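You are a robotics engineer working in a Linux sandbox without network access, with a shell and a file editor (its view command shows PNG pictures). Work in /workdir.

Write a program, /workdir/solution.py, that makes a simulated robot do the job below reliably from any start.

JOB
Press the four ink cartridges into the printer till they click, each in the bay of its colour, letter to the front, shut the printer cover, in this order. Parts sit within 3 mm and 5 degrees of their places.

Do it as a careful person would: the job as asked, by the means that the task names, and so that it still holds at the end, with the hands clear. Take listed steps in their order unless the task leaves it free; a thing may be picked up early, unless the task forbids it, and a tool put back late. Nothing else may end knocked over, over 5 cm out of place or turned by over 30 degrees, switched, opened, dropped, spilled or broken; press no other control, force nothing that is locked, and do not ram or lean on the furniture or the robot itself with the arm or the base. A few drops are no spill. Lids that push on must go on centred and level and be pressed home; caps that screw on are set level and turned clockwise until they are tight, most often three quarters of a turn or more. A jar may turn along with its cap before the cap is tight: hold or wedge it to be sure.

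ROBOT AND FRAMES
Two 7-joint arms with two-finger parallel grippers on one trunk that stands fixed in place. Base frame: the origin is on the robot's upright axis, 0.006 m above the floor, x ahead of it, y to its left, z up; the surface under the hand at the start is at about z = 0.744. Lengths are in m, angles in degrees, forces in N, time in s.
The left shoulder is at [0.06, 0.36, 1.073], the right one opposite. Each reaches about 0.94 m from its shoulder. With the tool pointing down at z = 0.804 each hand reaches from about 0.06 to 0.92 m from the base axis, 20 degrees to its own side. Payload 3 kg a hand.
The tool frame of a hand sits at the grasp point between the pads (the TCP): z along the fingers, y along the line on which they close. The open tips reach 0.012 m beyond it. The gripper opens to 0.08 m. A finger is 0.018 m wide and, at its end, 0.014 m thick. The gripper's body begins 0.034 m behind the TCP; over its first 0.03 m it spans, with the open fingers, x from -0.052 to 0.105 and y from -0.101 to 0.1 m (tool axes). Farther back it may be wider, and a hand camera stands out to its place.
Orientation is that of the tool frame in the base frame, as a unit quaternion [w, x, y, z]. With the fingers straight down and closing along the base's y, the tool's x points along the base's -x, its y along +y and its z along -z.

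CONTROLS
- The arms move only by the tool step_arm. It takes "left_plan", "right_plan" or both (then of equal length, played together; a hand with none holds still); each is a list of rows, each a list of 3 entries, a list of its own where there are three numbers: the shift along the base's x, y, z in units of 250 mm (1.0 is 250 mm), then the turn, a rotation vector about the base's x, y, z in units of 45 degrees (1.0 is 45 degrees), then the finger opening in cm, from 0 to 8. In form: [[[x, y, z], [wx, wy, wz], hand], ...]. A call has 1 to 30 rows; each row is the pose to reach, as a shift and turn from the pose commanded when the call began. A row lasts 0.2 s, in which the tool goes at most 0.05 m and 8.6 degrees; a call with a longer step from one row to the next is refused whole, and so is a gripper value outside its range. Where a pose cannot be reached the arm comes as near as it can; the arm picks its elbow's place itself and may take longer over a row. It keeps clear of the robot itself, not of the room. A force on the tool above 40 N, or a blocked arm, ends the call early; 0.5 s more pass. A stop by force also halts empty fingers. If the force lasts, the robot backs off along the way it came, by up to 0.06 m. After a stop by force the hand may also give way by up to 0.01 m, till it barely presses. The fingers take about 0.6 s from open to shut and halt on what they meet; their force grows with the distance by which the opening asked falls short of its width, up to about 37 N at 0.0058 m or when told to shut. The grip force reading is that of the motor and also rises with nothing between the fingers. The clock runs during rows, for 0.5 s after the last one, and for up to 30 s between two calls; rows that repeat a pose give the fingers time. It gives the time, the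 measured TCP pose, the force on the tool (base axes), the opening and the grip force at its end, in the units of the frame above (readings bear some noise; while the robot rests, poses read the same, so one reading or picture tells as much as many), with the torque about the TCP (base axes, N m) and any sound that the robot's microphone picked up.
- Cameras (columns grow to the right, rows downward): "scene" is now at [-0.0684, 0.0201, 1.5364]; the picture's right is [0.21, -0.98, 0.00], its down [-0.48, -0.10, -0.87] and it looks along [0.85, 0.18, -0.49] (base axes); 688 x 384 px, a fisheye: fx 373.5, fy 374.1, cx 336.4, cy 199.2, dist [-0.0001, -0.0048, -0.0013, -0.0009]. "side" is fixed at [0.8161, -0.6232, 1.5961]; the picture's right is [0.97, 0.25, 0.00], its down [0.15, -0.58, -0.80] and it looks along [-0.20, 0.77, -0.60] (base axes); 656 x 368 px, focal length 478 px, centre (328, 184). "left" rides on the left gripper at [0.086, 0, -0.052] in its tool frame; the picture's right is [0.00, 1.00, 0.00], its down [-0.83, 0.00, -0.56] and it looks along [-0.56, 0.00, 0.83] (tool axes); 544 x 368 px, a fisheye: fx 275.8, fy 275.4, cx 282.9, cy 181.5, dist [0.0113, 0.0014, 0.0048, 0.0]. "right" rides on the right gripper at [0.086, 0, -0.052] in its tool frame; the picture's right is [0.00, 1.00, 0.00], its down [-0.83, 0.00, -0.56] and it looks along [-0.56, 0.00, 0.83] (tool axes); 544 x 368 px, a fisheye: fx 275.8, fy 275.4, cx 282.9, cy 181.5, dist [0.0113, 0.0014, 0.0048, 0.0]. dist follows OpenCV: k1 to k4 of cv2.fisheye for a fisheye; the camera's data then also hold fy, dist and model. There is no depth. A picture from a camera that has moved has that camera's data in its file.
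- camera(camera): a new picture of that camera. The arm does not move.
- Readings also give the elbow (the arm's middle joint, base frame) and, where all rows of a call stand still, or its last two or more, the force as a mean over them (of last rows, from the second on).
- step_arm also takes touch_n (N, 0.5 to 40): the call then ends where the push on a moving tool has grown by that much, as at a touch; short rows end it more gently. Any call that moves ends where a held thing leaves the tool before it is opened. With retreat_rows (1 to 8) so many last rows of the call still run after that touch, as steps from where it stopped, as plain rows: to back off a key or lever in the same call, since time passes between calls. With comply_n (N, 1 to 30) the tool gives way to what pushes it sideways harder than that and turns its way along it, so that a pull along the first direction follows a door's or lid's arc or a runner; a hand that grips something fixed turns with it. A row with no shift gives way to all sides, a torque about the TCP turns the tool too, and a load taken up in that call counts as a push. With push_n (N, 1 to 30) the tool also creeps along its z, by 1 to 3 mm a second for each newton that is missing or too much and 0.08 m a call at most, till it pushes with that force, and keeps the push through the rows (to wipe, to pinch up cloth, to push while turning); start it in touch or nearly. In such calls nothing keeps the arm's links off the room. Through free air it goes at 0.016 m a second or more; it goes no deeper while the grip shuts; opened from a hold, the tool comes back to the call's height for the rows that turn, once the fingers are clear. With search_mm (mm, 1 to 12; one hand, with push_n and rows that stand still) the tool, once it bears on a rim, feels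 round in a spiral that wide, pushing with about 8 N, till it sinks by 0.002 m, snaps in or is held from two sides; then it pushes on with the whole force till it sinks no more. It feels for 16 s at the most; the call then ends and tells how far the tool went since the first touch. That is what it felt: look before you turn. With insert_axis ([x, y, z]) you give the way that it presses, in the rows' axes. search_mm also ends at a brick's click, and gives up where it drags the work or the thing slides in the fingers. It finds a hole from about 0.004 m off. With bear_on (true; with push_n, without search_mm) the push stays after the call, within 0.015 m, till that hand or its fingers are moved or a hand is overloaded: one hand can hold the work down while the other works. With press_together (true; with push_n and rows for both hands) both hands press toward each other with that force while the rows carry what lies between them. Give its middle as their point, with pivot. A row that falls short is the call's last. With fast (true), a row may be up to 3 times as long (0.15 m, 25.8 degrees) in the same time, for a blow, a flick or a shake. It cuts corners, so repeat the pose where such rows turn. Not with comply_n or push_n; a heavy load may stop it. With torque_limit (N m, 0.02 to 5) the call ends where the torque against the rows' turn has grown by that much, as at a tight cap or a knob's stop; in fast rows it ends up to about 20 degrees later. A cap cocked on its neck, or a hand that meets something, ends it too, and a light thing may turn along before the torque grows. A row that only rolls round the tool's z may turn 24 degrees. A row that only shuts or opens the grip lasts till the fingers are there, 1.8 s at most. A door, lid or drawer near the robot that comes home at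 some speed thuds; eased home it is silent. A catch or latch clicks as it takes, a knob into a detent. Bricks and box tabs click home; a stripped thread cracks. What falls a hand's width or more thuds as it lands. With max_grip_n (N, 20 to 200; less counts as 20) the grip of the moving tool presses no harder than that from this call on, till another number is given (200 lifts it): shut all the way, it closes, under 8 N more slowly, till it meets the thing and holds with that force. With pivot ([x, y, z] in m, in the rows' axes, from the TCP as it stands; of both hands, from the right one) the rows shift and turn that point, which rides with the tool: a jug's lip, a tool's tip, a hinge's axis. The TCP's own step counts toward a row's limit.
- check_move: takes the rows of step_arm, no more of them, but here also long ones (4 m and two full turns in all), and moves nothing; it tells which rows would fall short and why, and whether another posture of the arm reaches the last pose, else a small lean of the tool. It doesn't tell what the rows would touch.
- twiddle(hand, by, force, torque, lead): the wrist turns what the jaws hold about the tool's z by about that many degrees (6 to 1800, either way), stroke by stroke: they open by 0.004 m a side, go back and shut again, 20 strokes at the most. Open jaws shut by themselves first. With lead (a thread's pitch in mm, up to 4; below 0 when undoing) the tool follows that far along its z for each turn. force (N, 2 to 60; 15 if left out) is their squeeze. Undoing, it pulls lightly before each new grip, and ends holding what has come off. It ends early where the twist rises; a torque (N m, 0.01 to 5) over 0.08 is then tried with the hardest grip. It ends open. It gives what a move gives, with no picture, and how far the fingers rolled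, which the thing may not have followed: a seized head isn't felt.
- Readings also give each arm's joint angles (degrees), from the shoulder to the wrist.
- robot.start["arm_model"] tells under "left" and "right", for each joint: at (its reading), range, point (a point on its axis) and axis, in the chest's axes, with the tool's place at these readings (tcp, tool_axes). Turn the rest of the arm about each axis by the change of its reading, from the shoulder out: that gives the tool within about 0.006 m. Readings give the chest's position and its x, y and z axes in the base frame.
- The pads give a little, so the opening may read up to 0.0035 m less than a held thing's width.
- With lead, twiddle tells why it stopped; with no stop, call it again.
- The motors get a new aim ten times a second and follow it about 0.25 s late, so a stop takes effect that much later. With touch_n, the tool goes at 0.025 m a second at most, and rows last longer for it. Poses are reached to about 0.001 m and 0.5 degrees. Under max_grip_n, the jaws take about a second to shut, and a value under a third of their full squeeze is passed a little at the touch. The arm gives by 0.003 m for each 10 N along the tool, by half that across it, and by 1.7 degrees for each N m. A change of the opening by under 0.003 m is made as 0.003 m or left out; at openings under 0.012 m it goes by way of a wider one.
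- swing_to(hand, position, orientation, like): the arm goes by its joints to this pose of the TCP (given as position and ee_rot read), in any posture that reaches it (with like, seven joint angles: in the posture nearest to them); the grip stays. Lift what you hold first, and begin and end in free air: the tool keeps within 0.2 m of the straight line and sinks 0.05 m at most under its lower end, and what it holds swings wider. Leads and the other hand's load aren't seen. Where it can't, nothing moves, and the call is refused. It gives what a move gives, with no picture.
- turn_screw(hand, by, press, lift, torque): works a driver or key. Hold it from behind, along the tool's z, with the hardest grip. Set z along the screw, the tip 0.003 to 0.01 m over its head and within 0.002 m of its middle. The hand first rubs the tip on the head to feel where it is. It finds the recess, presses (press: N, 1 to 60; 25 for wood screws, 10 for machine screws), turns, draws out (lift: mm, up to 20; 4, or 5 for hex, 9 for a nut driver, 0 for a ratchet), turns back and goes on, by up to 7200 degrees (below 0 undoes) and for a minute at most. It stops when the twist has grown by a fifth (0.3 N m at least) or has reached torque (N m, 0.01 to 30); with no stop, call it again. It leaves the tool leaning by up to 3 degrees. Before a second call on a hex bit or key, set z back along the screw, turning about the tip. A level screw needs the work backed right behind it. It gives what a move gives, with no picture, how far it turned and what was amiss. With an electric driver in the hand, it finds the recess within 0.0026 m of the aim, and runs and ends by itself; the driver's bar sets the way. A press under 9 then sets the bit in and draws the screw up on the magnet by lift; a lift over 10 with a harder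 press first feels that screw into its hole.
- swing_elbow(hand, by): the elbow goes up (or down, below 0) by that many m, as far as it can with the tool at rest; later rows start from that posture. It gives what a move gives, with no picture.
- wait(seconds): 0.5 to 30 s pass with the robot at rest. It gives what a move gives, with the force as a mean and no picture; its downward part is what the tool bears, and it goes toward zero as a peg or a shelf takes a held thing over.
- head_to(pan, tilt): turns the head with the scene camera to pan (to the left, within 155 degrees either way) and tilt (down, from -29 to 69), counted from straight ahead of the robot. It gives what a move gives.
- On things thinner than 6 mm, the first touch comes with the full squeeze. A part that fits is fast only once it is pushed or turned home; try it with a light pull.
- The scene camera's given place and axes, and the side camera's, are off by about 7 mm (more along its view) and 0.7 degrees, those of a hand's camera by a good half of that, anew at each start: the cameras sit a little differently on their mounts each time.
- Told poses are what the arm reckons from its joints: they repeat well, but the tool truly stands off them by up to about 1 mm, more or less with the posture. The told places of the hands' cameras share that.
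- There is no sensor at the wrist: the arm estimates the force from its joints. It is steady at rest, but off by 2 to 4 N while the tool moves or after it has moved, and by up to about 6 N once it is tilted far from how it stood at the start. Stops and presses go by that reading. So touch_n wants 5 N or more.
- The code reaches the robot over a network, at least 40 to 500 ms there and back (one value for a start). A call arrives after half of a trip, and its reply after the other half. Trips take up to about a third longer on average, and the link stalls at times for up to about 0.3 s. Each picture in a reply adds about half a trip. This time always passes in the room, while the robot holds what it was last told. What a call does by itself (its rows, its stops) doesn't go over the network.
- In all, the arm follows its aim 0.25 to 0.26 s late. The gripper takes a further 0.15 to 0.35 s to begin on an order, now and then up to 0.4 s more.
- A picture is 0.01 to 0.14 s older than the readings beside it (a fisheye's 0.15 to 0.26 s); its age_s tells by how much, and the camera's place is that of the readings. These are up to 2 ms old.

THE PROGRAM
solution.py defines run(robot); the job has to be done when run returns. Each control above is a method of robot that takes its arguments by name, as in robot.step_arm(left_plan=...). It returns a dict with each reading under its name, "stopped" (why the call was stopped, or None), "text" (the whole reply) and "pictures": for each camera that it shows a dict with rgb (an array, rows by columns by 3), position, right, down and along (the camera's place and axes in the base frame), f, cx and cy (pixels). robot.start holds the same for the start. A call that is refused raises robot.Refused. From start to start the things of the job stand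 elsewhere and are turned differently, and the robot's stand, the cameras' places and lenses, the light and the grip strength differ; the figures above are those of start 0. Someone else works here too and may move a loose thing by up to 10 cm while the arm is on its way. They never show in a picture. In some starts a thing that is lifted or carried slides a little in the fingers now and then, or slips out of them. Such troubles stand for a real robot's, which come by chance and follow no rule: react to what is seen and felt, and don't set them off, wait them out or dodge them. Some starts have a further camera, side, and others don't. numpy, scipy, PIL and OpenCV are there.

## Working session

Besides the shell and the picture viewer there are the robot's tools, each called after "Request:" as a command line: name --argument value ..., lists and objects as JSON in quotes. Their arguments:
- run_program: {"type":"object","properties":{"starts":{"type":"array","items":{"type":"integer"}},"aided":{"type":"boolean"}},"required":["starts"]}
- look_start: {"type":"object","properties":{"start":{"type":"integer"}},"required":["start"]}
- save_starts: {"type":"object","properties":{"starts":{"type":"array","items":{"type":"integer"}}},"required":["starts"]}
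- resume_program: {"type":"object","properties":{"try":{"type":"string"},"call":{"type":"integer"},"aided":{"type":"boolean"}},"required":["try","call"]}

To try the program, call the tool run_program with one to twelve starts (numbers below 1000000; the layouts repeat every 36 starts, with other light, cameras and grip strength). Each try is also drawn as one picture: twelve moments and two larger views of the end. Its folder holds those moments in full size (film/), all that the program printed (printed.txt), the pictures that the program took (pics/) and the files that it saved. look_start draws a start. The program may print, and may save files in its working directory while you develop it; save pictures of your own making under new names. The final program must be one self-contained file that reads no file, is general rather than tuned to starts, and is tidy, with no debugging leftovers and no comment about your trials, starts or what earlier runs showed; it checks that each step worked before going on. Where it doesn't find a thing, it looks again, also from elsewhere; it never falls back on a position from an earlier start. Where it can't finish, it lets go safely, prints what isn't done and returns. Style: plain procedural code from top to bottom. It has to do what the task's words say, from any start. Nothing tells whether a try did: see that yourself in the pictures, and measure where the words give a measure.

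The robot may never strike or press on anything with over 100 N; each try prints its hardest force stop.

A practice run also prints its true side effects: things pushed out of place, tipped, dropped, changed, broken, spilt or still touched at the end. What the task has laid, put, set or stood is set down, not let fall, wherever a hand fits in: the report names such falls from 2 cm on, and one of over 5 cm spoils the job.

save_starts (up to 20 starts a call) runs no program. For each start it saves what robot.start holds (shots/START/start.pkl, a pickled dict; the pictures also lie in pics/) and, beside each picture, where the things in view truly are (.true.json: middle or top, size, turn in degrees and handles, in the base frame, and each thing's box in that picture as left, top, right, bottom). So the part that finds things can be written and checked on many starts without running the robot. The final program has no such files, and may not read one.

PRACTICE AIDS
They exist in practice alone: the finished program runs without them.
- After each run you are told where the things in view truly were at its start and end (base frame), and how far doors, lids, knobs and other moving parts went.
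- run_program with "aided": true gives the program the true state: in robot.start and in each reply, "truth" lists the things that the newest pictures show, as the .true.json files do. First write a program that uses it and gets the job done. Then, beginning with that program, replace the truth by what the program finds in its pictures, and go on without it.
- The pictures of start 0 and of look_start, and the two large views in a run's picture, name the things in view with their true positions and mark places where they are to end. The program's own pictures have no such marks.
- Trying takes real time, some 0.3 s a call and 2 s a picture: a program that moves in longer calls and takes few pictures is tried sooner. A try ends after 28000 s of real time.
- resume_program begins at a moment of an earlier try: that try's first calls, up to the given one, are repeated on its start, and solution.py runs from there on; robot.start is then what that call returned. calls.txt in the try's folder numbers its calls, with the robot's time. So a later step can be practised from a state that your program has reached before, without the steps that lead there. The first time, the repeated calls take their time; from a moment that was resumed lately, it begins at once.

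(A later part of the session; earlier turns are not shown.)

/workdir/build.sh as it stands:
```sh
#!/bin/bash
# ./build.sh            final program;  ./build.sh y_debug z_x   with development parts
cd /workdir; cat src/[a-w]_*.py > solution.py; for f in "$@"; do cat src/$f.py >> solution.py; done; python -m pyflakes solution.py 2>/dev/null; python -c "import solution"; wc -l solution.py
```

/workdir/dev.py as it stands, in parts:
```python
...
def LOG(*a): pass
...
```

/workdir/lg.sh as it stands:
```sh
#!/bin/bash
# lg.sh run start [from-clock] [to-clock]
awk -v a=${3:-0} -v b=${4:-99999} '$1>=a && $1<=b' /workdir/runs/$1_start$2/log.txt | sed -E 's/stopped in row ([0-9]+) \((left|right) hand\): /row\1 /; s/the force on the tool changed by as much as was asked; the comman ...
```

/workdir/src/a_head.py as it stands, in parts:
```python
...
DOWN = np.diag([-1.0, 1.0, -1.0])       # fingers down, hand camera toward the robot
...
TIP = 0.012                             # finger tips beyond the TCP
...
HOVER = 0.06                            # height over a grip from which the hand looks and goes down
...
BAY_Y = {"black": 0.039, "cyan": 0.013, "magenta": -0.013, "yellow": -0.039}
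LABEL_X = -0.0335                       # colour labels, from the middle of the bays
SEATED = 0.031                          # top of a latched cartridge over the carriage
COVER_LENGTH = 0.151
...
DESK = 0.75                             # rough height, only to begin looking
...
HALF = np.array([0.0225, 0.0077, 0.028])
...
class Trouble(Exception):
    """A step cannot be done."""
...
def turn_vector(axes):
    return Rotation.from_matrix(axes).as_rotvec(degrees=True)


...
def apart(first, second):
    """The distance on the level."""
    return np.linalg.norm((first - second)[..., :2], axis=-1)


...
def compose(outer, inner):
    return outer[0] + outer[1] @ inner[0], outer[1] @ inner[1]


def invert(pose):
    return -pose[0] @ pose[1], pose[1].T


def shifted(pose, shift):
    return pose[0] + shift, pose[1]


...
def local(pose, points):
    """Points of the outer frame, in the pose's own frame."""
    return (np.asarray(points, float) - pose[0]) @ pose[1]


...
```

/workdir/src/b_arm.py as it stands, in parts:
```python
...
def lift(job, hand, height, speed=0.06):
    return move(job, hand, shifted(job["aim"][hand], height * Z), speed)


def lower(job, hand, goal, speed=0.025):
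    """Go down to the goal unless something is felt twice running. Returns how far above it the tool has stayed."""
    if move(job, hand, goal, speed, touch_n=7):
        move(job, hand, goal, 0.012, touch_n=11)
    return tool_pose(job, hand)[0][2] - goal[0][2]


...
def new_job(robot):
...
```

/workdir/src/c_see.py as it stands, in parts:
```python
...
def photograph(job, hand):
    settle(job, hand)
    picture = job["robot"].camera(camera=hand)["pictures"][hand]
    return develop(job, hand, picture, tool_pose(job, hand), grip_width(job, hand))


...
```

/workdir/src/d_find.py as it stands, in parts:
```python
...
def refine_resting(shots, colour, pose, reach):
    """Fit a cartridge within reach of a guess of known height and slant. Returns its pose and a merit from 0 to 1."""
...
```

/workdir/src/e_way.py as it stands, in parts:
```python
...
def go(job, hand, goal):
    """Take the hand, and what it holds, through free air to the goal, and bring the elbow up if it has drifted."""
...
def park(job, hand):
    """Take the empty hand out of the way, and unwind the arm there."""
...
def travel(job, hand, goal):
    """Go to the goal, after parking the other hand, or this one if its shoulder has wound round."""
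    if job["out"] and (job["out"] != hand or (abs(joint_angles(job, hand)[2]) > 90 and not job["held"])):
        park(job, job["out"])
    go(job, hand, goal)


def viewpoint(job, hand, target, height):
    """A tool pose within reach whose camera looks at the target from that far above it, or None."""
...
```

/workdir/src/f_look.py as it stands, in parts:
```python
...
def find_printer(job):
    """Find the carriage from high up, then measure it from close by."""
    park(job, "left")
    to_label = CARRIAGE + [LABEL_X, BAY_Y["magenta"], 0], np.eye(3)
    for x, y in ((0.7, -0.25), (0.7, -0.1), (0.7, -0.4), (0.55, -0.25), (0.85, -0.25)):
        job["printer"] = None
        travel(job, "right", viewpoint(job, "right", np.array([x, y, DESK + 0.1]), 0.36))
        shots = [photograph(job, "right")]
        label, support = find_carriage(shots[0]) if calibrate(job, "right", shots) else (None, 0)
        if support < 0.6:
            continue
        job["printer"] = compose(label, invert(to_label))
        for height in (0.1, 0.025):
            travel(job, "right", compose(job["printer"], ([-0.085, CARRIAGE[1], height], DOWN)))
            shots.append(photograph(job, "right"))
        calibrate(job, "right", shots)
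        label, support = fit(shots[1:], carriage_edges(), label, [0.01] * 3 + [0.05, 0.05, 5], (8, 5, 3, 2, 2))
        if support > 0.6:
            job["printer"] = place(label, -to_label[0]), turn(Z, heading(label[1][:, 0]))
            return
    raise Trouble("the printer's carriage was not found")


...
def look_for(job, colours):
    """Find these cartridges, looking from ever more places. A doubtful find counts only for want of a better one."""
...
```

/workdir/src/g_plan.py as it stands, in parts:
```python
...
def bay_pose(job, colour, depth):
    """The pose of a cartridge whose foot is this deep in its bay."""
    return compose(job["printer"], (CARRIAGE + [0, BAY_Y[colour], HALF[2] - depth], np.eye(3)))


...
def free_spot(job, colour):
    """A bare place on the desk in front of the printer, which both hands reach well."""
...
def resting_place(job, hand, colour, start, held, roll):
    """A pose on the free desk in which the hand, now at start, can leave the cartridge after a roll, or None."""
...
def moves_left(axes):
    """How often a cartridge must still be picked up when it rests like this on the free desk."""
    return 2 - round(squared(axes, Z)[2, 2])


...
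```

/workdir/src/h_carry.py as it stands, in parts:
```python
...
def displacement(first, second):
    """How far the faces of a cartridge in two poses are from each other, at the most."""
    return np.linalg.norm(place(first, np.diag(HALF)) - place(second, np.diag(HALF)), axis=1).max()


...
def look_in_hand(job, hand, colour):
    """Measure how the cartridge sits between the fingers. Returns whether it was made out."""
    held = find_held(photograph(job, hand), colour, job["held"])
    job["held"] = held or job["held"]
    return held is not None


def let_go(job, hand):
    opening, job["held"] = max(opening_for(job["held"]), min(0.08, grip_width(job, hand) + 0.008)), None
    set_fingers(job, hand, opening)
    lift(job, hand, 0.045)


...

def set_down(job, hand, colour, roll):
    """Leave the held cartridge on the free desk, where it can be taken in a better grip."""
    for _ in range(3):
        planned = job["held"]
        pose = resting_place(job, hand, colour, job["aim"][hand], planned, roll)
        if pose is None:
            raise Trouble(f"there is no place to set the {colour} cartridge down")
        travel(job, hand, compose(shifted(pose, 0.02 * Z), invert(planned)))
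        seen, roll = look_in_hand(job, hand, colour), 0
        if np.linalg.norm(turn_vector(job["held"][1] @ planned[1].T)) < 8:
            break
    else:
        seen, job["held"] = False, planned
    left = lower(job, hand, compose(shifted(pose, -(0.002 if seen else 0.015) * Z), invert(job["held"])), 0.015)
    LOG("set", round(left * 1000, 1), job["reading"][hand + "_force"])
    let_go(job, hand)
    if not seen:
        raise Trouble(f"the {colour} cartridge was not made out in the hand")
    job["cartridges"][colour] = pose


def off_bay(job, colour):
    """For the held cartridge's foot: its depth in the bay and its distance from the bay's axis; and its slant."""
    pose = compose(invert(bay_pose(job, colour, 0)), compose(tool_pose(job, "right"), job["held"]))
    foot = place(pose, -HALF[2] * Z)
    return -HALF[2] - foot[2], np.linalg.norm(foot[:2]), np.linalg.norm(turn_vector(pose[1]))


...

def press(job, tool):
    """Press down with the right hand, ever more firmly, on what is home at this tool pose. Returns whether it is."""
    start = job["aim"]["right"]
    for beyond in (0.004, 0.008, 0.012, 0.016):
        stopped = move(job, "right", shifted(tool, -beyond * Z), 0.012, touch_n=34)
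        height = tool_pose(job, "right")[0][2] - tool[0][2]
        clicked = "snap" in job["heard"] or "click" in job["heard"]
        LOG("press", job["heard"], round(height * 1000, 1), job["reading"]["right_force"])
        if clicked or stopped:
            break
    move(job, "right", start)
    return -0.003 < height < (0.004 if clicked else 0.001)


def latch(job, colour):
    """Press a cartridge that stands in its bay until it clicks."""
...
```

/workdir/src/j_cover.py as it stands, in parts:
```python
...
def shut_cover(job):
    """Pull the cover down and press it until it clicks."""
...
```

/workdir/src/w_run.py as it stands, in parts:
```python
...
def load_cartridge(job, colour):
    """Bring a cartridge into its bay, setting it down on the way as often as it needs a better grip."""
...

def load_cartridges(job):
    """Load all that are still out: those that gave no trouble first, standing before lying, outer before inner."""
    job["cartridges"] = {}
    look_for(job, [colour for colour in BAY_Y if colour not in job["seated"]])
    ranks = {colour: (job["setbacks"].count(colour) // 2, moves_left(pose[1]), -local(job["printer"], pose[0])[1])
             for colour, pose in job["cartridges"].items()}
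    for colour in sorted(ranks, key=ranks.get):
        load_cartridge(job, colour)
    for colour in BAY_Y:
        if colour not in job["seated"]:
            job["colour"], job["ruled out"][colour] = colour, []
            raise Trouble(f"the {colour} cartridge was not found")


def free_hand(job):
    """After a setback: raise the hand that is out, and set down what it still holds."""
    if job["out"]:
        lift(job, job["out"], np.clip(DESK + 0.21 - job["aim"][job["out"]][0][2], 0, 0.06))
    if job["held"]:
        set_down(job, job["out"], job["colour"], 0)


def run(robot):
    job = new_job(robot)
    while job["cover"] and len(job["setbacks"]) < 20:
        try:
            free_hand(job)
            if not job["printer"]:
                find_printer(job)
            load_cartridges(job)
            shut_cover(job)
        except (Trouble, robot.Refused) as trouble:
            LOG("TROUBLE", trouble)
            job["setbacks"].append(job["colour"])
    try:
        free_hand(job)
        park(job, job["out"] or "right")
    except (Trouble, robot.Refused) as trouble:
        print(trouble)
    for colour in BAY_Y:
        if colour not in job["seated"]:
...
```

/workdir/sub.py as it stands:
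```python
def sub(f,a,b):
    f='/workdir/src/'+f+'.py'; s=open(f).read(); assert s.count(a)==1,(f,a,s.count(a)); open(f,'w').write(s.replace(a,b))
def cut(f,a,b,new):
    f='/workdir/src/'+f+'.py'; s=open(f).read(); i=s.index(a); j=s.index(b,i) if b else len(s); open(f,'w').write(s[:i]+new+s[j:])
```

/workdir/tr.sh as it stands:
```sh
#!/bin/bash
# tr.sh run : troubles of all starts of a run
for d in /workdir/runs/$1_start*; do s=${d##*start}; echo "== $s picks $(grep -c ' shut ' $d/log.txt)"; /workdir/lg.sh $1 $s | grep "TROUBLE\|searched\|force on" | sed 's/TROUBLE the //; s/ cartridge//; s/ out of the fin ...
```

```bash
cd /workdir && python - <<'E'
from sub import *
cut('h_carry','def set_down(','def off_bay(','''def put_on_desk(job, hand, tool):
    """Lower the hand to this pose, and beyond it until the desk is felt, and let go."""
    for beyond in (0.002, 0.006, 0.015):
        left = lower(job, hand, shifted(tool, -beyond * Z), 0.015)
        LOG("set", beyond, round(left * 1000, 1), job["reading"][hand + "_force"])
        if left > 0.0012:
            break
    let_go(job, hand)


def set_down(job, hand, colour, roll):
    """Leave the held cartridge on the free desk, where it can be taken in a better grip."""
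    for _ in range(3):
        planned = job["held"]
        pose = resting_place(job, hand, colour, job["aim"][hand], planned, roll)
        if pose is None:
            break
        travel(job, hand, compose(shifted(pose, 0.02 * Z), invert(planned)))
        seen, roll = look_in_hand(job, hand, colour), 0
        if np.linalg.norm(turn_vector(job["held"][1] @ planned[1].T)) < 8:
            put_on_desk(job, hand, compose(pose, invert(job["held"])))
            if not seen:
                raise Trouble(f"the {colour} cartridge was not made out in the hand")
            job["cartridges"][colour] = pose
            return
    tool = free_spot(job, colour) + (TIP + 0.002) * Z, DOWN
    travel(job, hand, shifted(tool, 0.07 * Z))
    put_on_desk(job, hand, tool)
    raise Trouble(f"the {colour} cartridge could not be set down squarely")


''')
sub('h_carry','''def press(job, tool):''','''def stands_in_bay(job, colour):
    """Whether the cartridge is seen standing the right way round in its bay."""
    job["opening"]["right"] = 0.08
    due = bay_pose(job, colour, LATCH_DEPTH)
    travel(job, "right", compose(due, ((HALF[2] + HOVER) * Z, DOWN)))
    pose, merit = refine_resting([photograph(job, "right")], colour, due, 0.003)
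    LOG("in bay", colour, (pose[0] - due[0]) * 1000, turn_vector(pose[1] @ due[1].T), round(merit, 2))
    return merit > 0.4 and displacement(pose, due) < 0.008


def press(job, tool):''')
sub('a_head','''SEATED = 0.031 ''','''LATCH_DEPTH = 0.016                     # a cartridge sinks this far into its bay by its own weight
SEATED = 0.031 ''')
cut('w_run','def load_cartridges(',None,'''def load_cartridges(job):
    """Load all that are still out: those that gave no trouble first, standing before lying, outer before inner."""
    job["cartridges"] = {}
    look_for(job, [colour for colour in BAY_Y if colour not in job["seated"]])
    troubled = [colour for colour, _ in job["setbacks"]]
    ranks = {colour: (troubled.count(colour) // 2, moves_left(pose[1]), -local(job["printer"], pose[0])[1])
             for colour, pose in job["cartridges"].items()}
    for colour in sorted(ranks, key=ranks.get):
        load_cartridge(job, colour)
    for colour in BAY_Y:
        if colour not in job["seated"]:
            job["colour"], job["ruled out"][colour] = colour, []
            raise Trouble(f"the {colour} cartridge was not found")
    job["colour"] = None


def free_hand(job):
    """Raise the hand that is out, and set down what it still holds."""
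    if job["out"]:
        lift(job, job["out"], np.clip(DESK + 0.21 - job["aim"][job["out"]][0][2], 0, 0.06))
    if job["held"]:
        set_down(job, job["out"], job["colour"], 0)


def recover(job):
    """After a setback: free the hand, and if that came about at a bay, see whether the cartridge is in there."""
    free_hand(job)
    colour = job["colour"]
    if colour and colour not in job["seated"] and apart(job["aim"]["right"][0], bay_pose(job, colour, 0)[0]) < 0.04:
        if stands_in_bay(job, colour):
            latch(job, colour)


def worth_going_on(setbacks):
    """Slips come by chance, but any other setback that keeps coming back will not go away."""
    lasting = [(colour, text) for colour, text in setbacks if "slipped" not in text]
    return len(setbacks) < 30 and all(lasting.count(setback) < 4 for setback in lasting)


def run(robot):
    job = new_job(robot)
    while job["cover"] and worth_going_on(job["setbacks"]):
        try:
            recover(job)
            if not job["printer"]:
                find_printer(job)
            load_cartridges(job)
            shut_cover(job)
        except (Trouble, robot.Refused) as trouble:
            LOG("TROUBLE", trouble)
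            job["setbacks"].append((job["colour"], str(trouble)))
    try:
        free_hand(job)
        park(job, job["out"] or "right")
    except (Trouble, robot.Refused) as trouble:
        print(f"Not done: the hand is not parked, as {trouble}.")
    for colour in BAY_Y:
        if colour not in job["seated"]:
            print(f"Not done: the {colour} cartridge is not in its bay.")
    print(f"Not done: the cover is not shut, as {job['setbacks'][-1][1]}." if job["cover"] else "Done.")
''')
sub('f_look','''        job["printer"] = None
        travel(job, "right", viewpoint(job, "right", np.array([x, y, DESK + 0.1]), 0.36))
''','''        job["printer"] = None
        pose = viewpoint(job, "right", np.array([x, y, DESK + 0.1]), 0.36)
        if pose is None:
            continue
        travel(job, "right", pose)
''')
sub('f_look','''            return
    raise Trouble("the printer's carriage was not found")''','''            return
    job["printer"] = None
    raise Trouble("the printer's carriage was not found")''')
E
./build.sh y_debug; cat dev.py | head -60
```

```text
1351 solution.py
import pickle,glob,os,sys,time,json,re
for _f in sorted(glob.glob('/workdir/src/[a-w]_*.py')): exec(compile(open(_f).read(),_f,'exec'))
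np.set_printoptions(precision=2,suppress=True,linewidth=200)
def truth(s):
    T={}
    for f in glob.glob(f'/workdir/shots/{s}/pics/*.true.json'):
        for t in json.load(open(f))['things']: T[(t['name'],tuple(t['centre']))]=t
    T=list(T.values()); cov=[t for t in T if t['name']=='printer cover'][0]
    piv=np.array(cov['pivot']); ax=cov['axis']; yaw=np.degrees(np.arctan2(-ax[0],ax[1]))
    return dict(P=(piv,turn(Z,yaw)),piv=piv,yaw=yaw,desk=piv[2]-0.139,open=cov['now'],carts=[t for t in T if t['name']=='ink cartridge'])
def load(job,f):
    r=pickle.load(open(f,'rb')); s=develop(job,r['hand'],r['pic'],r['pose'],r['w']); s['hand']=r['hand']; return s
def u8(rgb,g=0.7,k=200): return np.clip(k*np.clip(rgb,0,9)**g,0,255).astype(np.uint8).copy()
def ortho(shot,pose,ur,vr,res,u=X,v=Y):
    a=np.arange(ur[0],ur[1]+1e-9,res); b=np.arange(vr[0],vr[1]+1e-9,res)
    return sample(shot['rgb'],project(shot,place(pose,a[None,:,None]*u+b[:,None,None]*v)))
def ticks(img,ur,vr,res,step=10,col=(255,255,0)):
    for a in range(int(np.ceil(ur[0]*1000/step))*step,int(ur[1]*1000)+1,step):
        x=int(round((a/1000-ur[0])/res)); cv2.line(img,(x,0),(x,8),col,1); cv2.putText(img,str(a),(x+2,20),0,0.4,col,1)
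    for b in range(int(np.ceil(vr[0]*1000/step))*step,int(vr[1]*1000)+1,step):
        y=int(round((b/1000-vr[0])/res)); cv2.line(img,(0,y),(8,y),col,1); cv2.putText(img,str(b),(10,y+4),0,0.4,col,1)
    return img
def overlay(shot,items,zoom=3,size=None,label=''):
    im=cv2.resize(u8(shot['rgb']),None,fx=zoom,fy=zoom,interpolation=cv2.INTER_CUBIC); allp=[]
    for pose,edges in items:
        px=(project(shot,place(pose,visible(shot,pose,edges)[:,:3]))+0.5)*zoom-0.5; allp.append(px)
        for p in px: cv2.circle(im,(int(p[0]*16),int(p[1]*16)),16,(255,0,0),-1,cv2.LINE_AA,4)
    if size:
        allp=np.vstack(allp); c=(allp.min(0)+allp.max(0))/2 if len(allp) else np.array([272,184])*zoom
        im=cv2.getRectSubPix(im,size,(float(round(c[0])),float(round(c[1]))))
    cv2.putText(im,label,(3,16),0,0.5,(0,255,0),1); return im
def tile(ims,cols,out='/workdir/v/a.png'):
    ims=list(ims)
    while len(ims)%cols: ims.append(np.zeros_like(ims[0]))
    cv2.imwrite(out,np.vstack([np.hstack(ims[k:k+cols]) for k in range(0,len(ims),cols)])[:,:,::-1])

def fake(s=None):
    job={'mount':{h:(LENS,LENS_AXES) for h in SIDE}}
    if s is not None:
        st=pickle.load(open(f'/workdir/shots/{s}/start.pkl','rb'))
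        class R: start=st
        job=new_job(R); t=truth(s); job['printer']=t['P']; job['desk']=t['desk']
    return job
def loadrun(d,pat):
    out=[]
    for f in sorted(glob.glob(f'{d}/{pat}.pkl')):
        r=pickle.load(open(f,'rb')); job=dict(r['job']); out.append(load(job,f)); out[-1]['job']=job; out[-1]['file']=f
    return out
def surveyshots(d,n=9):
    L=loadrun(d,'*_survey')[:n]; job=L[-1]['job']; job['mount']=dict(job['mount']); calibrate(job,'left',[s for s in L if s['hand']=='left'])
    return job,[desk_view(s) for s in L]

def LOG(*a): pass
def why_route(job,hand,start,goal,points,boxes):
    for height in job["printer"][0][2] + np.array([0.0, 0.04, 0.08, 0.14, 0.22]):
        ends = [shifted(pose, max(0, height - place(pose, points)[:, 2].min()) * Z) for pose in (start, goal)]
        rows=[start]
        for pose in [ends[0], *swinging(job, hand, *ends), goal]: rows += straight(rows[-1], pose, 0.18)
        ang,j,reach=arm_postures(job,hand,rows[1:]); good,_=can_take(job,hand,rows[1:],points,boxes)
        print('   ',''.join('.' if g else ('c' if r else 'r') for g,r in zip(good,reach)), np.abs(np.diff(ang,axis=0)).max(0).round(), ang[np.argmin(good[3:])+3].round())
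```

Request:
run_program --starts '[140,142,114,119,120,123]'

```text
start 140: the program ran to its end; ended at 338 s after 175 calls; force stops 0; side effects: none; picture: runs/018_start140/film.png
truly, at the start (base frame, m): ink cartridge middle [0.653, 0.111, 0.775], turned 119.0 degrees; ink cartridge middle [0.687, 0.048, 0.775], turned 119.0 degrees; ink cartridge middle [0.672, 0.081, 0.775], turned -61.0 degrees; ink cartridge middle [0.638, 0.144, 0.775], turned -61.0 degrees; printer cover middle [0.88, -0.201, 0.957], turned to 106.9 degrees (shut 0.0, open 125.0)
truly, at the end (base frame, m): ink cartridge middle [0.788, -0.218, 0.843], turned -87.0 degrees; ink cartridge middle [0.79, -0.244, 0.842], turned -87.0 degrees; ink cartridge middle [0.791, -0.27, 0.842], turned -86.0 degrees; ink cartridge middle [0.793, -0.296, 0.842], turned -86.0 degrees; printer cover middle [0.781, -0.206, 0.88], turned to -0.0 degrees (shut 0.0, open 125.0); yellow plug middle [0.638, 0.318, 0.748], turned -177.0 degrees
truly, parts that move: printer cover turns from 0 (shut) to 125 (open) degrees: 106.9 at the start, -0 to 107.2 on the way, -0 at the end; end desk cable flap turns from 0 (shut) to 95 (open) degrees: 17.7 at the start, 17.7 to 17.7 on the way, 17.7 at the end
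Done.

start 142: the program ran to its end; ended at 382 s after 199 calls; force stops 0; side effects: none; picture: runs/018_start142/film.png
truly, at the start (base frame, m): ink cartridge middle [0.666, 0.041, 0.775], turned 130.0 degrees; ink cartridge middle [0.713, -0.014, 0.775], turned 130.0 degrees; ink cartridge middle [0.692, 0.015, 0.775], turned -50.0 degrees; ink cartridge middle [0.601, 0.114, 0.75], turned 124.0 degrees; printer cover middle [0.885, -0.232, 0.95], turned to 120.0 degrees (shut 0.0, open 125.0)
truly, at the end (base frame, m): ink cartridge middle [0.781, -0.267, 0.842], turned -78.0 degrees; ink cartridge middle [0.787, -0.292, 0.844], turned -78.0 degrees; ink cartridge middle [0.792, -0.318, 0.843], turned -78.0 degrees; ink cartridge middle [0.798, -0.343, 0.843], turned -78.0 degrees; printer cover middle [0.772, -0.256, 0.88], turned to -0.0 degrees (shut 0.0, open 125.0)
truly, parts that move: printer cover turns from 0 (shut) to 125 (open) degrees: 120 at the start, -0 to 120.6 on the way, -0 at the end; end desk cable flap turns from 0 (shut) to 95 (open) degrees: -0 at the start, -0 to -0 on the way, -0 at the end
Done.

start 114: the program ran to its end; ended at 304 s after 158 calls; force stops 0; side effects: none; picture: runs/018_start114/film.png
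truly, at the start (base frame, m): ink cartridge middle [0.547, 0.121, 0.782], turned 61.0 degrees; ink cartridge middle [0.512, 0.059, 0.782], turned 61.0 degrees; ink cartridge middle [0.532, 0.089, 0.782], turned -119.0 degrees; ink cartridge middle [0.568, 0.151, 0.782], turned -119.0 degrees; printer cover middle [0.749, -0.189, 0.962], turned to 110.4 degrees (shut 0.0, open 125.0)
truly, at the end (base frame, m): ink cartridge middle [0.652, -0.183, 0.849], turned -101.0 degrees; ink cartridge middle [0.647, -0.208, 0.849], turned -101.0 degrees; ink cartridge middle [0.642, -0.234, 0.849], turned -102.0 degrees; ink cartridge middle [0.637, -0.259, 0.849], turned -101.0 degrees; printer cover middle [0.648, -0.17, 0.886], turned to -0.0 degrees (shut 0.0, open 125.0); yellow plug middle [0.64, 0.374, 0.755], turned 169.0 degrees; blue plug middle [0.712, 0.345, 0.755], turned 169.0 degrees
truly, parts that move: printer cover turns from 0 (shut) to 125 (open) degrees: 110.4 at the start, -0 to 110.8 on the way, -0 at the end; end desk cable flap turns from 0 (shut) to 95 (open) degrees: 13.5 at the start, 13.5 to 13.5 on the way, 13.5 at the end
Done.

start 119: the program ran to its end; ended at 456 s after 222 calls; force stops 0; side effects: none; picture: runs/018_start119/film.png
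truly, at the start (base frame, m): ink cartridge middle [0.685, 0.25, 0.78], turned 59.0 degrees; ink cartridge middle [0.648, 0.188, 0.78], turned 59.0 degrees; ink cartridge middle [0.669, 0.217, 0.78], turned -121.0 degrees; ink cartridge middle [0.706, 0.279, 0.78], turned -121.0 degrees; printer cover middle [0.793, -0.054, 0.954], turned to 120.0 degrees (shut 0.0, open 125.0)
truly, at the end (base frame, m): ink cartridge middle [0.684, -0.064, 0.847], turned -91.0 degrees; ink cartridge middle [0.684, -0.09, 0.847], turned -91.0 degrees; ink cartridge middle [0.684, -0.116, 0.847], turned -91.0 degrees; ink cartridge middle [0.683, -0.142, 0.847], turned -91.0 degrees; printer cover middle [0.678, -0.052, 0.884], turned to -0.0 degrees (shut 0.0, open 125.0); blue plug middle [0.648, 0.466, 0.753], turned 179.0 degrees; yellow plug middle [0.572, 0.481, 0.753], turned 179.0 degrees; green plug middle [0.608, 0.395, 0.752], turned 179.0 degrees; red plug middle [0.685, 0.387, 0.752], turned 179.0 degrees
truly, parts that move: printer cover turns from 0 (shut) to 125 (open) degrees: 120 at the start, -0 to 120.6 on the way, -0 at the end; end desk cable flap turns from 0 (shut) to 95 (open) degrees: -0 at the start, -0 to -0 on the way, -0 at the end
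Done.

start 120: the program ran to its end; ended at 375 s after 184 calls; force stops 0; side effects: none; picture: runs/018_start120/film.png
truly, at the start (base frame, m): ink cartridge middle [0.58, 0.118, 0.791], turned 89.0 degrees; ink cartridge middle [0.578, 0.046, 0.791], turned 89.0 degrees; ink cartridge middle [0.582, 0.082, 0.791], turned -91.0 degrees; ink cartridge middle [0.583, 0.153, 0.791], turned -91.0 degrees; printer cover middle [0.763, -0.196, 0.966], turned to 120.0 degrees (shut 0.0, open 125.0)
truly, at the end (base frame, m): ink cartridge middle [0.654, -0.205, 0.858], turned -91.0 degrees; ink cartridge middle [0.653, -0.231, 0.858], turned -91.0 degrees; ink cartridge middle [0.652, -0.258, 0.858], turned -91.0 degrees; ink cartridge middle [0.652, -0.284, 0.858], turned -91.0 degrees; printer cover middle [0.648, -0.193, 0.896], turned to -0.0 degrees (shut 0.0, open 125.0); blue plug middle [0.623, 0.325, 0.764], turned 179.0 degrees; yellow plug middle [0.548, 0.341, 0.764], turned 179.0 degrees
truly, parts that move: printer cover turns from 0 (shut) to 125 (open) degrees: 120 at the start, -0 to 120.6 on the way, -0 at the end; end desk cable flap turns from 0 (shut) to 95 (open) degrees: -0 at the start, -0 to -0 on the way, -0 at the end
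Done.

start 123: the program ran to its end; ended at 377 s after 164 calls; force stops 0; side effects: none; picture: runs/018_start123/film.png
truly, at the start (base frame, m): ink cartridge middle [0.674, 0.083, 0.774], turned 85.0 degrees; ink cartridge middle [0.667, 0.012, 0.774], turned 85.0 degrees; ink cartridge middle [0.674, 0.047, 0.774], turned -95.0 degrees; ink cartridge middle [0.68, 0.119, 0.774], turned -95.0 degrees; printer cover middle [0.745, -0.259, 0.948], turned to 120.0 degrees (shut 0.0, open 125.0); inkjet printer middle [0.678, -0.249, 0.808], turned -99.0 degrees
truly, at the end (base frame, m): ink cartridge middle [0.635, -0.255, 0.841], turned -99.0 degrees; ink cartridge middle [0.631, -0.281, 0.841], turned -99.0 degrees; ink cartridge middle [0.628, -0.307, 0.841], turned -99.0 degrees; ink cartridge middle [0.624, -0.332, 0.841], turned -98.0 degrees; printer cover middle [0.631, -0.242, 0.878], turned to -0.0 degrees (shut 0.0, open 125.0); inkjet printer middle [0.678, -0.249, 0.808], turned -99.0 degrees
truly, parts that move: printer cover turns from 0 (shut) to 125 (open) degrees: 120 at the start, 0 to 120.7 on the way, -0 at the end; end desk cable flap turns from 0 (shut) to 95 (open) degrees: -0 at the start, -0 to -0 on the way, -0 at the end
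Done.
```

```bash
cd /workdir; ./tr.sh 018; grep -h ' found \| hover \| held ' runs/018*/log.txt | awk '{print $3, $4, $NF}' | tr -d ')' | sort -k1,1 -k3,3n | awk '{k=$1; n[k]++; if(n[k]<=8) printf "%s %s %s; ", $1,$2,$3}'
```

```text
== 114 picks 5
== 119 picks 8
== 120 picks 6
== 123 picks 5
== 140 picks 5
204 #17 searched ((0.00792493663188094), (0.00168046074423579), (0.4819843961894759))
== 142 picks 7
! stopped None; found black 0.55; found black 0.58; found black 0.59; found magenta 0.59; found black 0.61; found black 0.61; found black 0.64; found cyan 0.68; held black 0.55; held black 0.56; held black 0.56; held black 0.57; held black 0.57; held black 0.58; held black 0.59; held black 0.6; hover black 0.41; hover cyan 0.54; hover black 0.57; hover black 0.59; hover black 0.59; hover black 0.61; hover magenta 0.63; hover yellow 0.63; 
```

View /workdir/runs/018_start142/film.png

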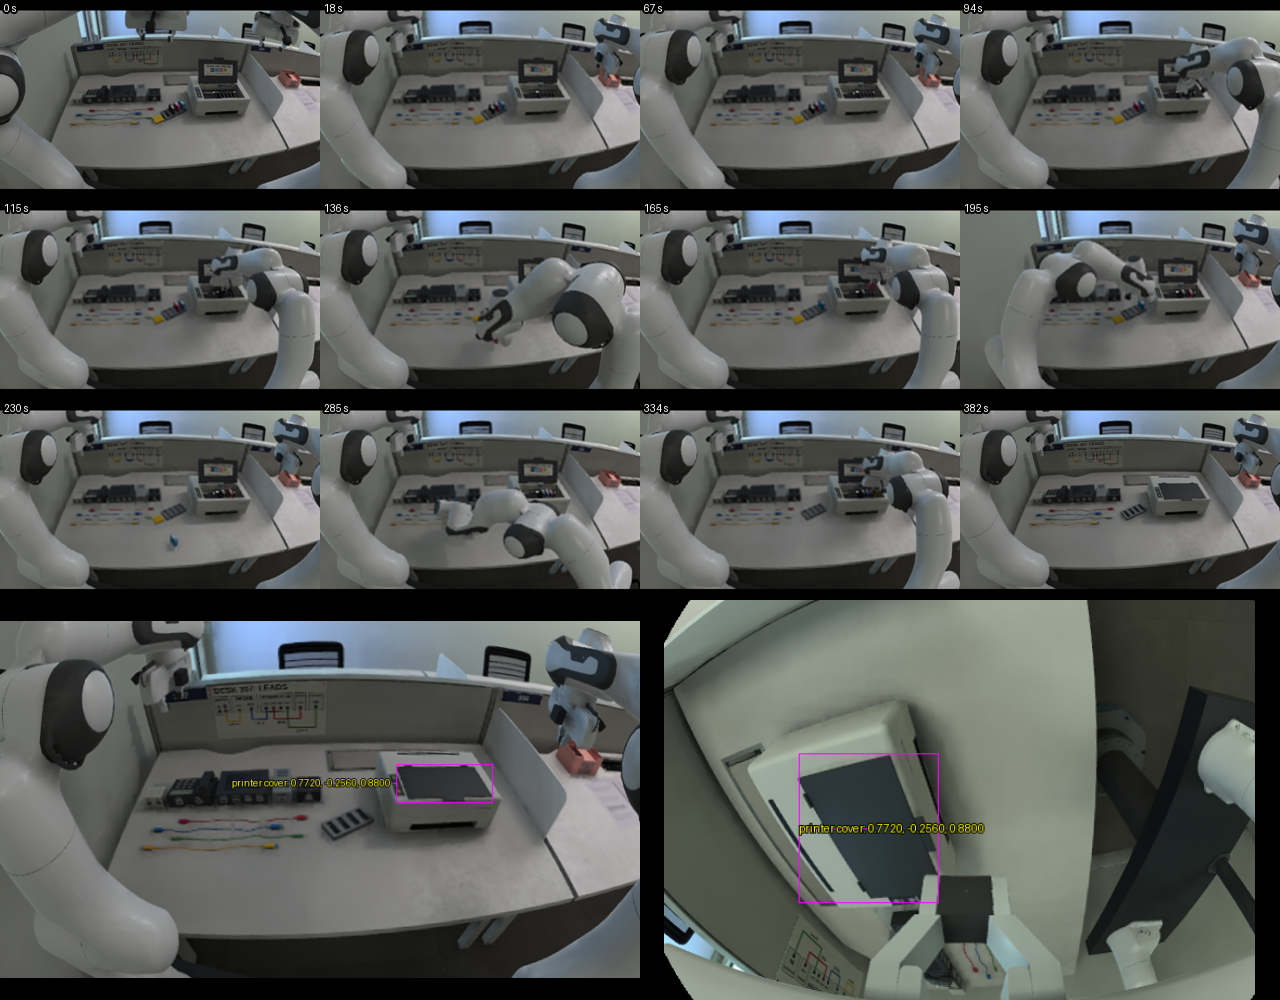

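Request:
run_program --starts '[161,163,164,167,168,169,170,172,173,174,175,177]'

```text
start 161: the program ran to its end; ended at 512 s after 257 calls; force stops 0; side effects: none; picture: runs/019_start161/film.png
truly, at the start (base frame, m): ink cartridge middle [0.698, 0.174, 0.778], turned 117.0 degrees; ink cartridge middle [0.731, 0.11, 0.778], turned 117.0 degrees; ink cartridge middle [0.717, 0.143, 0.778], turned -63.0 degrees; ink cartridge middle [0.684, 0.208, 0.778], turned -63.0 degrees; printer cover middle [0.81, -0.153, 0.958], turned to 109.5 degrees (shut 0.0, open 125.0)
truly, at the end (base frame, m): ink cartridge middle [0.715, -0.168, 0.846], turned -89.0 degrees; ink cartridge middle [0.715, -0.194, 0.845], turned -88.0 degrees; ink cartridge middle [0.716, -0.22, 0.845], turned -88.0 degrees; ink cartridge middle [0.717, -0.246, 0.845], turned -89.0 degrees; printer cover middle [0.708, -0.156, 0.882], turned to -0.0 degrees (shut 0.0, open 125.0); yellow plug middle [0.583, 0.374, 0.751], turned -179.0 degrees; blue plug middle [0.66, 0.361, 0.751], turned -179.0 degrees
truly, parts that move: printer cover turns from 0 (shut) to 125 (open) degrees: 109.5 at the start, -0 to 110.7 on the way, -0 at the end; end desk cable flap turns from 0 (shut) to 95 (open) degrees: 7.7 at the start, 7.7 to 7.7 on the way, 7.7 at the end
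Done.

start 163: the program ran to its end; ended at 423 s after 204 calls; force stops 0; side effects: none; picture: runs/019_start163/film.png
truly, at the start (base frame, m): ink cartridge middle [0.565, 0.17, 0.792], turned 124.0 degrees; ink cartridge middle [0.605, 0.11, 0.792], turned 124.0 degrees; ink cartridge middle [0.587, 0.142, 0.792], turned -56.0 degrees; ink cartridge middle [0.547, 0.201, 0.792], turned -56.0 degrees; printer cover middle [0.733, -0.144, 0.97], turned to 115.6 degrees (shut 0.0, open 125.0); inkjet printer middle [0.672, -0.141, 0.827], turned -93.0 degrees
truly, at the end (base frame, m): ink cartridge middle [0.63, -0.15, 0.859], turned -93.0 degrees; ink cartridge middle [0.628, -0.176, 0.859], turned -93.0 degrees; ink cartridge middle [0.627, -0.202, 0.859], turned -94.0 degrees; ink cartridge middle [0.625, -0.228, 0.859], turned -94.0 degrees; printer cover middle [0.624, -0.138, 0.896], turned to -0.0 degrees (shut 0.0, open 125.0); blue plug middle [0.617, 0.381, 0.765], turned 177.0 degrees; yellow plug middle [0.542, 0.4, 0.765], turned 177.0 degrees; green plug middle [0.574, 0.312, 0.764], turned 177.0 degrees; red plug middle [0.65, 0.301, 0.764], turned 177.0 degrees
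truly, parts that move: printer cover turns from 0 (shut) to 125 (open) degrees: 115.6 at the start, -0 to 116.1 on the way, -0 at the end; end desk cable flap turns from 0 (shut) to 95 (open) degrees: -0 at the start, -0 to -0 on the way, -0 at the end
Done.

start 164: the program ran to its end; ended at 283 s after 145 calls; force stops 0; side effects: none; picture: runs/019_start164/film.png
truly, at the start (base frame, m): ink cartridge middle [0.615, 0.124, 0.785], turned 73.0 degrees; ink cartridge middle [0.594, 0.055, 0.785], turned 73.0 degrees; ink cartridge middle [0.608, 0.088, 0.785], turned -107.0 degrees; ink cartridge middle [0.629, 0.157, 0.785], turned -107.0 degrees; printer cover middle [0.759, -0.227, 0.963], turned to 114.9 degrees (shut 0.0, open 125.0)
truly, at the end (base frame, m): ink cartridge middle [0.656, -0.218, 0.852], turned -102.0 degrees; ink cartridge middle [0.651, -0.243, 0.852], turned -102.0 degrees; ink cartridge middle [0.646, -0.269, 0.852], turned -102.0 degrees; ink cartridge middle [0.64, -0.294, 0.852], turned -102.0 degrees; printer cover middle [0.653, -0.205, 0.889], turned to -0.0 degrees (shut 0.0, open 125.0); yellow plug middle [0.652, 0.339, 0.758], turned 168.0 degrees; inkjet printer middle [0.699, -0.215, 0.819], turned -102.0 degrees
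truly, parts that move: printer cover turns from 0 (shut) to 125 (open) degrees: 114.9 at the start, -0 to 115.4 on the way, -0 at the end; end desk cable flap turns from 0 (shut) to 95 (open) degrees: 14.8 at the start, 14.8 to 14.8 on the way, 14.8 at the end
Done.

start 167: the program ran to its end; ended at 339 s after 169 calls; force stops 0; side effects: none; picture: runs/019_start167/film.png
truly, at the start (base frame, m): ink cartridge middle [0.705, 0.086, 0.785], turned 104.0 degrees; ink cartridge middle [0.721, 0.016, 0.785], turned 104.0 degrees; ink cartridge middle [0.716, 0.052, 0.785], turned -76.0 degrees; ink cartridge middle [0.699, 0.122, 0.785], turned -76.0 degrees; printer cover middle [0.853, -0.252, 0.966], turned to 107.6 degrees (shut 0.0, open 125.0)
truly, at the end (base frame, m): ink cartridge middle [0.76, -0.262, 0.852], turned -91.0 degrees; ink cartridge middle [0.759, -0.288, 0.853], turned -91.0 degrees; ink cartridge middle [0.759, -0.314, 0.852], turned -91.0 degrees; ink cartridge middle [0.759, -0.34, 0.852], turned -91.0 degrees; printer cover middle [0.754, -0.25, 0.889], turned to -0.0 degrees (shut 0.0, open 125.0)
truly, parts that move: printer cover turns from 0 (shut) to 125 (open) degrees: 107.6 at the start, -0 to 108 on the way, -0 at the end; end desk cable flap turns from 0 (shut) to 95 (open) degrees: -0 at the start, -0 to -0 on the way, -0 at the end
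Done.

start 168: the program ran to its end; ended at 312 s after 160 calls; force stops 1, the hardest at 40 N; side effects: none; picture: runs/019_start168/film.png
truly, at the start (base frame, m): ink cartridge middle [0.625, 0.187, 0.78], turned 61.0 degrees; ink cartridge middle [0.591, 0.124, 0.78], turned 61.0 degrees; ink cartridge middle [0.611, 0.154, 0.78], turned -119.0 degrees; ink cartridge middle [0.645, 0.217, 0.78], turned -119.0 degrees; printer cover middle [0.792, -0.128, 0.959], turned to 112.9 degrees (shut 0.0, open 125.0)
truly, at the end (base frame, m): ink cartridge middle [0.693, -0.146, 0.847], turned -87.0 degrees; ink cartridge middle [0.695, -0.172, 0.847], turned -86.0 degrees; ink cartridge middle [0.696, -0.198, 0.847], turned -86.0 degrees; ink cartridge middle [0.698, -0.224, 0.847], turned -86.0 degrees; printer cover middle [0.686, -0.135, 0.884], turned to -0.0 degrees (shut 0.0, open 125.0); blue plug middle [0.616, 0.379, 0.753], turned -176.0 degrees; yellow plug middle [0.539, 0.389, 0.753], turned -176.0 degrees
truly, parts that move: printer cover turns from 0 (shut) to 125 (open) degrees: 112.9 at the start, -0 to 113.4 on the way, -0 at the end; end desk cable flap turns from 0 (shut) to 95 (open) degrees: -0 at the start, -0 to -0 on the way, -0 at the end
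Done.

start 169: the program ran to its end; ended at 587 s after 287 calls; force stops 0; side effects: none; picture: runs/019_start169/film.png
truly, at the start (base frame, m): ink cartridge middle [0.705, 0.159, 0.775], turned 128.0 degrees; ink cartridge middle [0.749, 0.102, 0.775], turned 128.0 degrees; ink cartridge middle [0.73, 0.132, 0.775], turned -52.0 degrees; ink cartridge middle [0.686, 0.189, 0.775], turned -52.0 degrees; printer cover middle [0.822, -0.125, 0.952], turned to 116.2 degrees (shut 0.0, open 125.0)
truly, at the end (base frame, m): ink cartridge middle [0.722, -0.155, 0.843], turned -80.0 degrees; ink cartridge middle [0.726, -0.181, 0.842], turned -80.0 degrees; ink cartridge middle [0.731, -0.206, 0.842], turned -80.0 degrees; ink cartridge middle [0.735, -0.232, 0.843], turned -80.0 degrees; printer cover middle [0.714, -0.144, 0.88], turned to -0.0 degrees (shut 0.0, open 125.0); blue plug middle [0.59, 0.36, 0.748], turned -170.0 degrees; yellow plug middle [0.513, 0.361, 0.748], turned -170.0 degrees
truly, parts that move: printer cover turns from 0 (shut) to 125 (open) degrees: 116.2 at the start, -0 to 116.7 on the way, -0 at the end; end desk cable flap turns from 0 (shut) to 95 (open) degrees: -0 at the start, -0 to -0 on the way, -0 at the end
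Done.

start 170: the program ran to its end; ended at 778 s after 379 calls; force stops 0; side effects: none; picture: runs/019_start170/film.png
truly, at the start (base frame, m): ink cartridge middle [0.671, 0.068, 0.774], turned 98.0 degrees; ink cartridge middle [0.681, -0.003, 0.774], turned 98.0 degrees; ink cartridge middle [0.679, 0.033, 0.774], turned -82.0 degrees; ink cartridge middle [0.669, 0.104, 0.774], turned -82.0 degrees; printer cover middle [0.79, -0.265, 0.949], turned to 120.0 degrees (shut 0.0, open 125.0)
truly, at the end (base frame, m): ink cartridge middle [0.681, -0.255, 0.841], turned -102.0 degrees; ink cartridge middle [0.676, -0.281, 0.842], turned -101.0 degrees; ink cartridge middle [0.671, -0.306, 0.841], turned -101.0 degrees; ink cartridge middle [0.666, -0.332, 0.841], turned -101.0 degrees; printer cover middle [0.677, -0.242, 0.878], turned to -0.0 degrees (shut 0.0, open 125.0); inkjet printer middle [0.724, -0.252, 0.808], turned -101.0 degrees
truly, parts that move: printer cover turns from 0 (shut) to 125 (open) degrees: 120 at the start, -0 to 120.7 on the way, -0 at the end; end desk cable flap turns from 0 (shut) to 95 (open) degrees: -0 at the start, -0 to -0 on the way, -0 at the end
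Done.

start 172: the program ran to its end; ended at 375 s after 193 calls; force stops 0; side effects: none; picture: runs/019_start172/film.png
truly, at the start (base frame, m): ink cartridge middle [0.614, 0.038, 0.787], turned 63.0 degrees; ink cartridge middle [0.581, -0.026, 0.787], turned 63.0 degrees; ink cartridge middle [0.6, 0.004, 0.787], turned -117.0 degrees; ink cartridge middle [0.633, 0.068, 0.787], turned -117.0 degrees; printer cover middle [0.789, -0.301, 0.965], turned to 114.6 degrees (shut 0.0, open 125.0)
truly, at the end (base frame, m): ink cartridge middle [0.687, -0.293, 0.854], turned -102.0 degrees; ink cartridge middle [0.682, -0.318, 0.854], turned -101.0 degrees; ink cartridge middle [0.677, -0.344, 0.854], turned -101.0 degrees; ink cartridge middle [0.671, -0.369, 0.854], turned -102.0 degrees; printer cover middle [0.683, -0.28, 0.892], turned to -0.0 degrees (shut 0.0, open 125.0); inkjet printer middle [0.73, -0.289, 0.822], turned -102.0 degrees
truly, parts that move: printer cover turns from 0 (shut) to 125 (open) degrees: 114.6 at the start, -0 to 115.1 on the way, -0 at the end; end desk cable flap turns from 0 (shut) to 95 (open) degrees: 7.7 at the start, 7.7 to 7.7 on the way, 7.7 at the end
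Done.

start 173: the program ran to its end; ended at 746 s after 363 calls; force stops 0; side effects: none; picture: runs/019_start173/film.png
truly, at the start (base frame, m): ink cartridge middle [0.468, 0.067, 0.779], turned 98.0 degrees; ink cartridge middle [0.478, -0.004, 0.779], turned 98.0 degrees; ink cartridge middle [0.476, 0.032, 0.779], turned -82.0 degrees; ink cartridge middle [0.466, 0.104, 0.779], turned -82.0 degrees; printer cover middle [0.735, -0.13, 0.954], turned to 120.0 degrees (shut 0.0, open 125.0)
truly, at the end (base frame, m): ink cartridge middle [0.626, -0.14, 0.847], turned -91.0 degrees; ink cartridge middle [0.626, -0.166, 0.846], turned -91.0 degrees; ink cartridge middle [0.625, -0.192, 0.847], turned -91.0 degrees; ink cartridge middle [0.624, -0.218, 0.846], turned -91.0 degrees; printer cover middle [0.62, -0.128, 0.883], turned to -0.0 degrees (shut 0.0, open 125.0); blue plug middle [0.592, 0.39, 0.752], turned 179.0 degrees; yellow plug middle [0.517, 0.406, 0.752], turned 179.0 degrees
truly, parts that move: printer cover turns from 0 (shut) to 125 (open) degrees: 120 at the start, -0 to 120.5 on the way, -0 at the end; end desk cable flap turns from 0 (shut) to 95 (open) degrees: 9.8 at the start, 9.8 to 9.8 on the way, 9.8 at the end
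Done.

start 174: the program ran to its end; ended at 523 s after 257 calls; force stops 0; side effects: none; picture: runs/019_start174/film.png
truly, at the start (base frame, m): ink cartridge middle [0.567, 0.181, 0.785], turned 112.0 degrees; ink cartridge middle [0.595, 0.114, 0.785], turned 112.0 degrees; ink cartridge middle [0.584, 0.149, 0.785], turned -68.0 degrees; ink cartridge middle [0.557, 0.215, 0.785], turned -68.0 degrees; printer cover middle [0.833, -0.111, 0.96], turned to 120.0 degrees (shut 0.0, open 125.0)
truly, at the end (base frame, m): ink cartridge middle [0.724, -0.111, 0.853], turned -97.0 degrees; ink cartridge middle [0.721, -0.137, 0.852], turned -97.0 degrees; ink cartridge middle [0.718, -0.162, 0.852], turned -97.0 degrees; ink cartridge middle [0.715, -0.188, 0.853], turned -96.0 degrees; printer cover middle [0.719, -0.098, 0.89], turned to -0.0 degrees (shut 0.0, open 125.0); yellow plug middle [0.668, 0.444, 0.759], turned 174.0 degrees; blue plug middle [0.741, 0.42, 0.759], turned 174.0 degrees
truly, parts that move: printer cover turns from 0 (shut) to 125 (open) degrees: 120 at the start, -0 to 120.6 on the way, -0 at the end; end desk cable flap turns from 0 (shut) to 95 (open) degrees: -0 at the start, -0 to -0 on the way, -0 at the end
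Done.

start 175: the program ran to its end; ended at 1318 s after 631 calls; force stops 0; side effects: none; picture: runs/019_start175/film.png
truly, at the start (base frame, m): ink cartridge middle [0.679, 0.049, 0.781], turned 82.0 degrees; ink cartridge middle [0.669, -0.023, 0.781], turned 82.0 degrees; ink cartridge middle [0.677, 0.012, 0.781], turned -98.0 degrees; ink cartridge middle [0.687, 0.084, 0.781], turned -98.0 degrees; printer cover middle [0.792, -0.334, 0.953], turned to 124.1 degrees (shut 0.0, open 125.0)
truly, at the end (base frame, m): ink cartridge middle [0.679, -0.319, 0.849], turned -104.0 degrees; ink cartridge middle [0.673, -0.345, 0.848], turned -104.0 degrees; ink cartridge middle [0.666, -0.37, 0.848], turned -104.0 degrees; ink cartridge middle [0.66, -0.395, 0.849], turned -104.0 degrees; printer cover middle [0.675, -0.306, 0.886], turned to -0.0 degrees (shut 0.0, open 125.0); inkjet printer middle [0.722, -0.317, 0.816], turned -104.0 degrees
truly, parts that move: printer cover turns from 0 (shut) to 125 (open) degrees: 124.1 at the start, -0 to 124.7 on the way, -0 at the end; end desk cable flap turns from 0 (shut) to 95 (open) degrees: -0 at the start, -0 to -0 on the way, -0 at the end
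Done.

start 177: the program ran to its end; ended at 398 s after 181 calls; force stops 0; side effects: none; picture: runs/019_start177/film.png
truly, at the start (base frame, m): ink cartridge middle [0.688, -0.034, 0.786], turned 67.0 degrees; ink cartridge middle [0.66, -0.1, 0.786], turned 67.0 degrees; ink cartridge middle [0.677, -0.069, 0.786], turned -113.0 degrees; ink cartridge middle [0.706, -0.003, 0.786], turned -113.0 degrees; printer cover middle [0.757, -0.349, 0.964], turned to 114.1 degrees (shut 0.0, open 125.0)
truly, at the end (base frame, m): ink cartridge middle [0.656, -0.344, 0.853], turned -100.0 degrees; ink cartridge middle [0.651, -0.369, 0.853], turned -100.0 degrees; ink cartridge middle [0.646, -0.395, 0.853], turned -99.0 degrees; ink cartridge middle [0.642, -0.42, 0.853], turned -100.0 degrees; printer cover middle [0.651, -0.331, 0.89], turned to -0.0 degrees (shut 0.0, open 125.0); inkjet printer middle [0.698, -0.339, 0.82], turned -100.0 degrees
truly, parts that move: printer cover turns from 0 (shut) to 125 (open) degrees: 114.1 at the start, -0 to 114.6 on the way, -0 at the end; end desk cable flap turns from 0 (shut) to 95 (open) degrees: -0 at the start, -0 to -0 on the way, -0 at the end
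Done.
```

```bash
cd /workdir; ./tr.sh 019; mkdir -p keep && cp -r src keep/src_019
```

```text
== 161 picks 7
213 #16 searched ((0.001518432842717514), (0.0017940564843048426), (1.457564320508969))
248 #19 searched ((0.0012601257460894445), (0.002230028124965256), (0.082958650909923))
281 #22 searched ((0.0016385885896038586), (0.0006135484544257527), (1.2895039421109442))
== 163 picks 7
== 164 picks 4
== 167 picks 5
== 168 picks 5
304 #25 ! row2 the force on the tool passed its limit at 40 N (the readings are from after the stop) click
== 169 picks 9
117 #11 black slipped
426 #37 TROUBLE no free way for the left hand
== 170 picks 14
73 #7 yellow slipped
191 #16 magenta slipped
522 #44 yellow slipped
664 #54 yellow slipped
== 172 picks 6
225 #19 cyan slipped
== 173 picks 12
296 #30 TROUBLE no hand can take the black where it is
352 #36 black slipped
428 #41 black slipped
536 #50 black slipped
== 174 picks 9
118 #9 yellow slipped
242 #18 magenta slipped
296 #23 magenta slipped
== 175 picks 25
90 #7 yellow slipped
169 #12 yellow slipped
300 #21 magenta slipped
386 #28 cyan slipped
546 #41 magenta slipped
594 #46 yellow slipped
689 #55 magenta is no longer where it was seen
782 #64 magenta slipped
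903 #73 magenta slipped
946 #78 magenta slipped
1022 #85 magenta slipped
1147 #94 magenta slipped
== 177 picks 6
```

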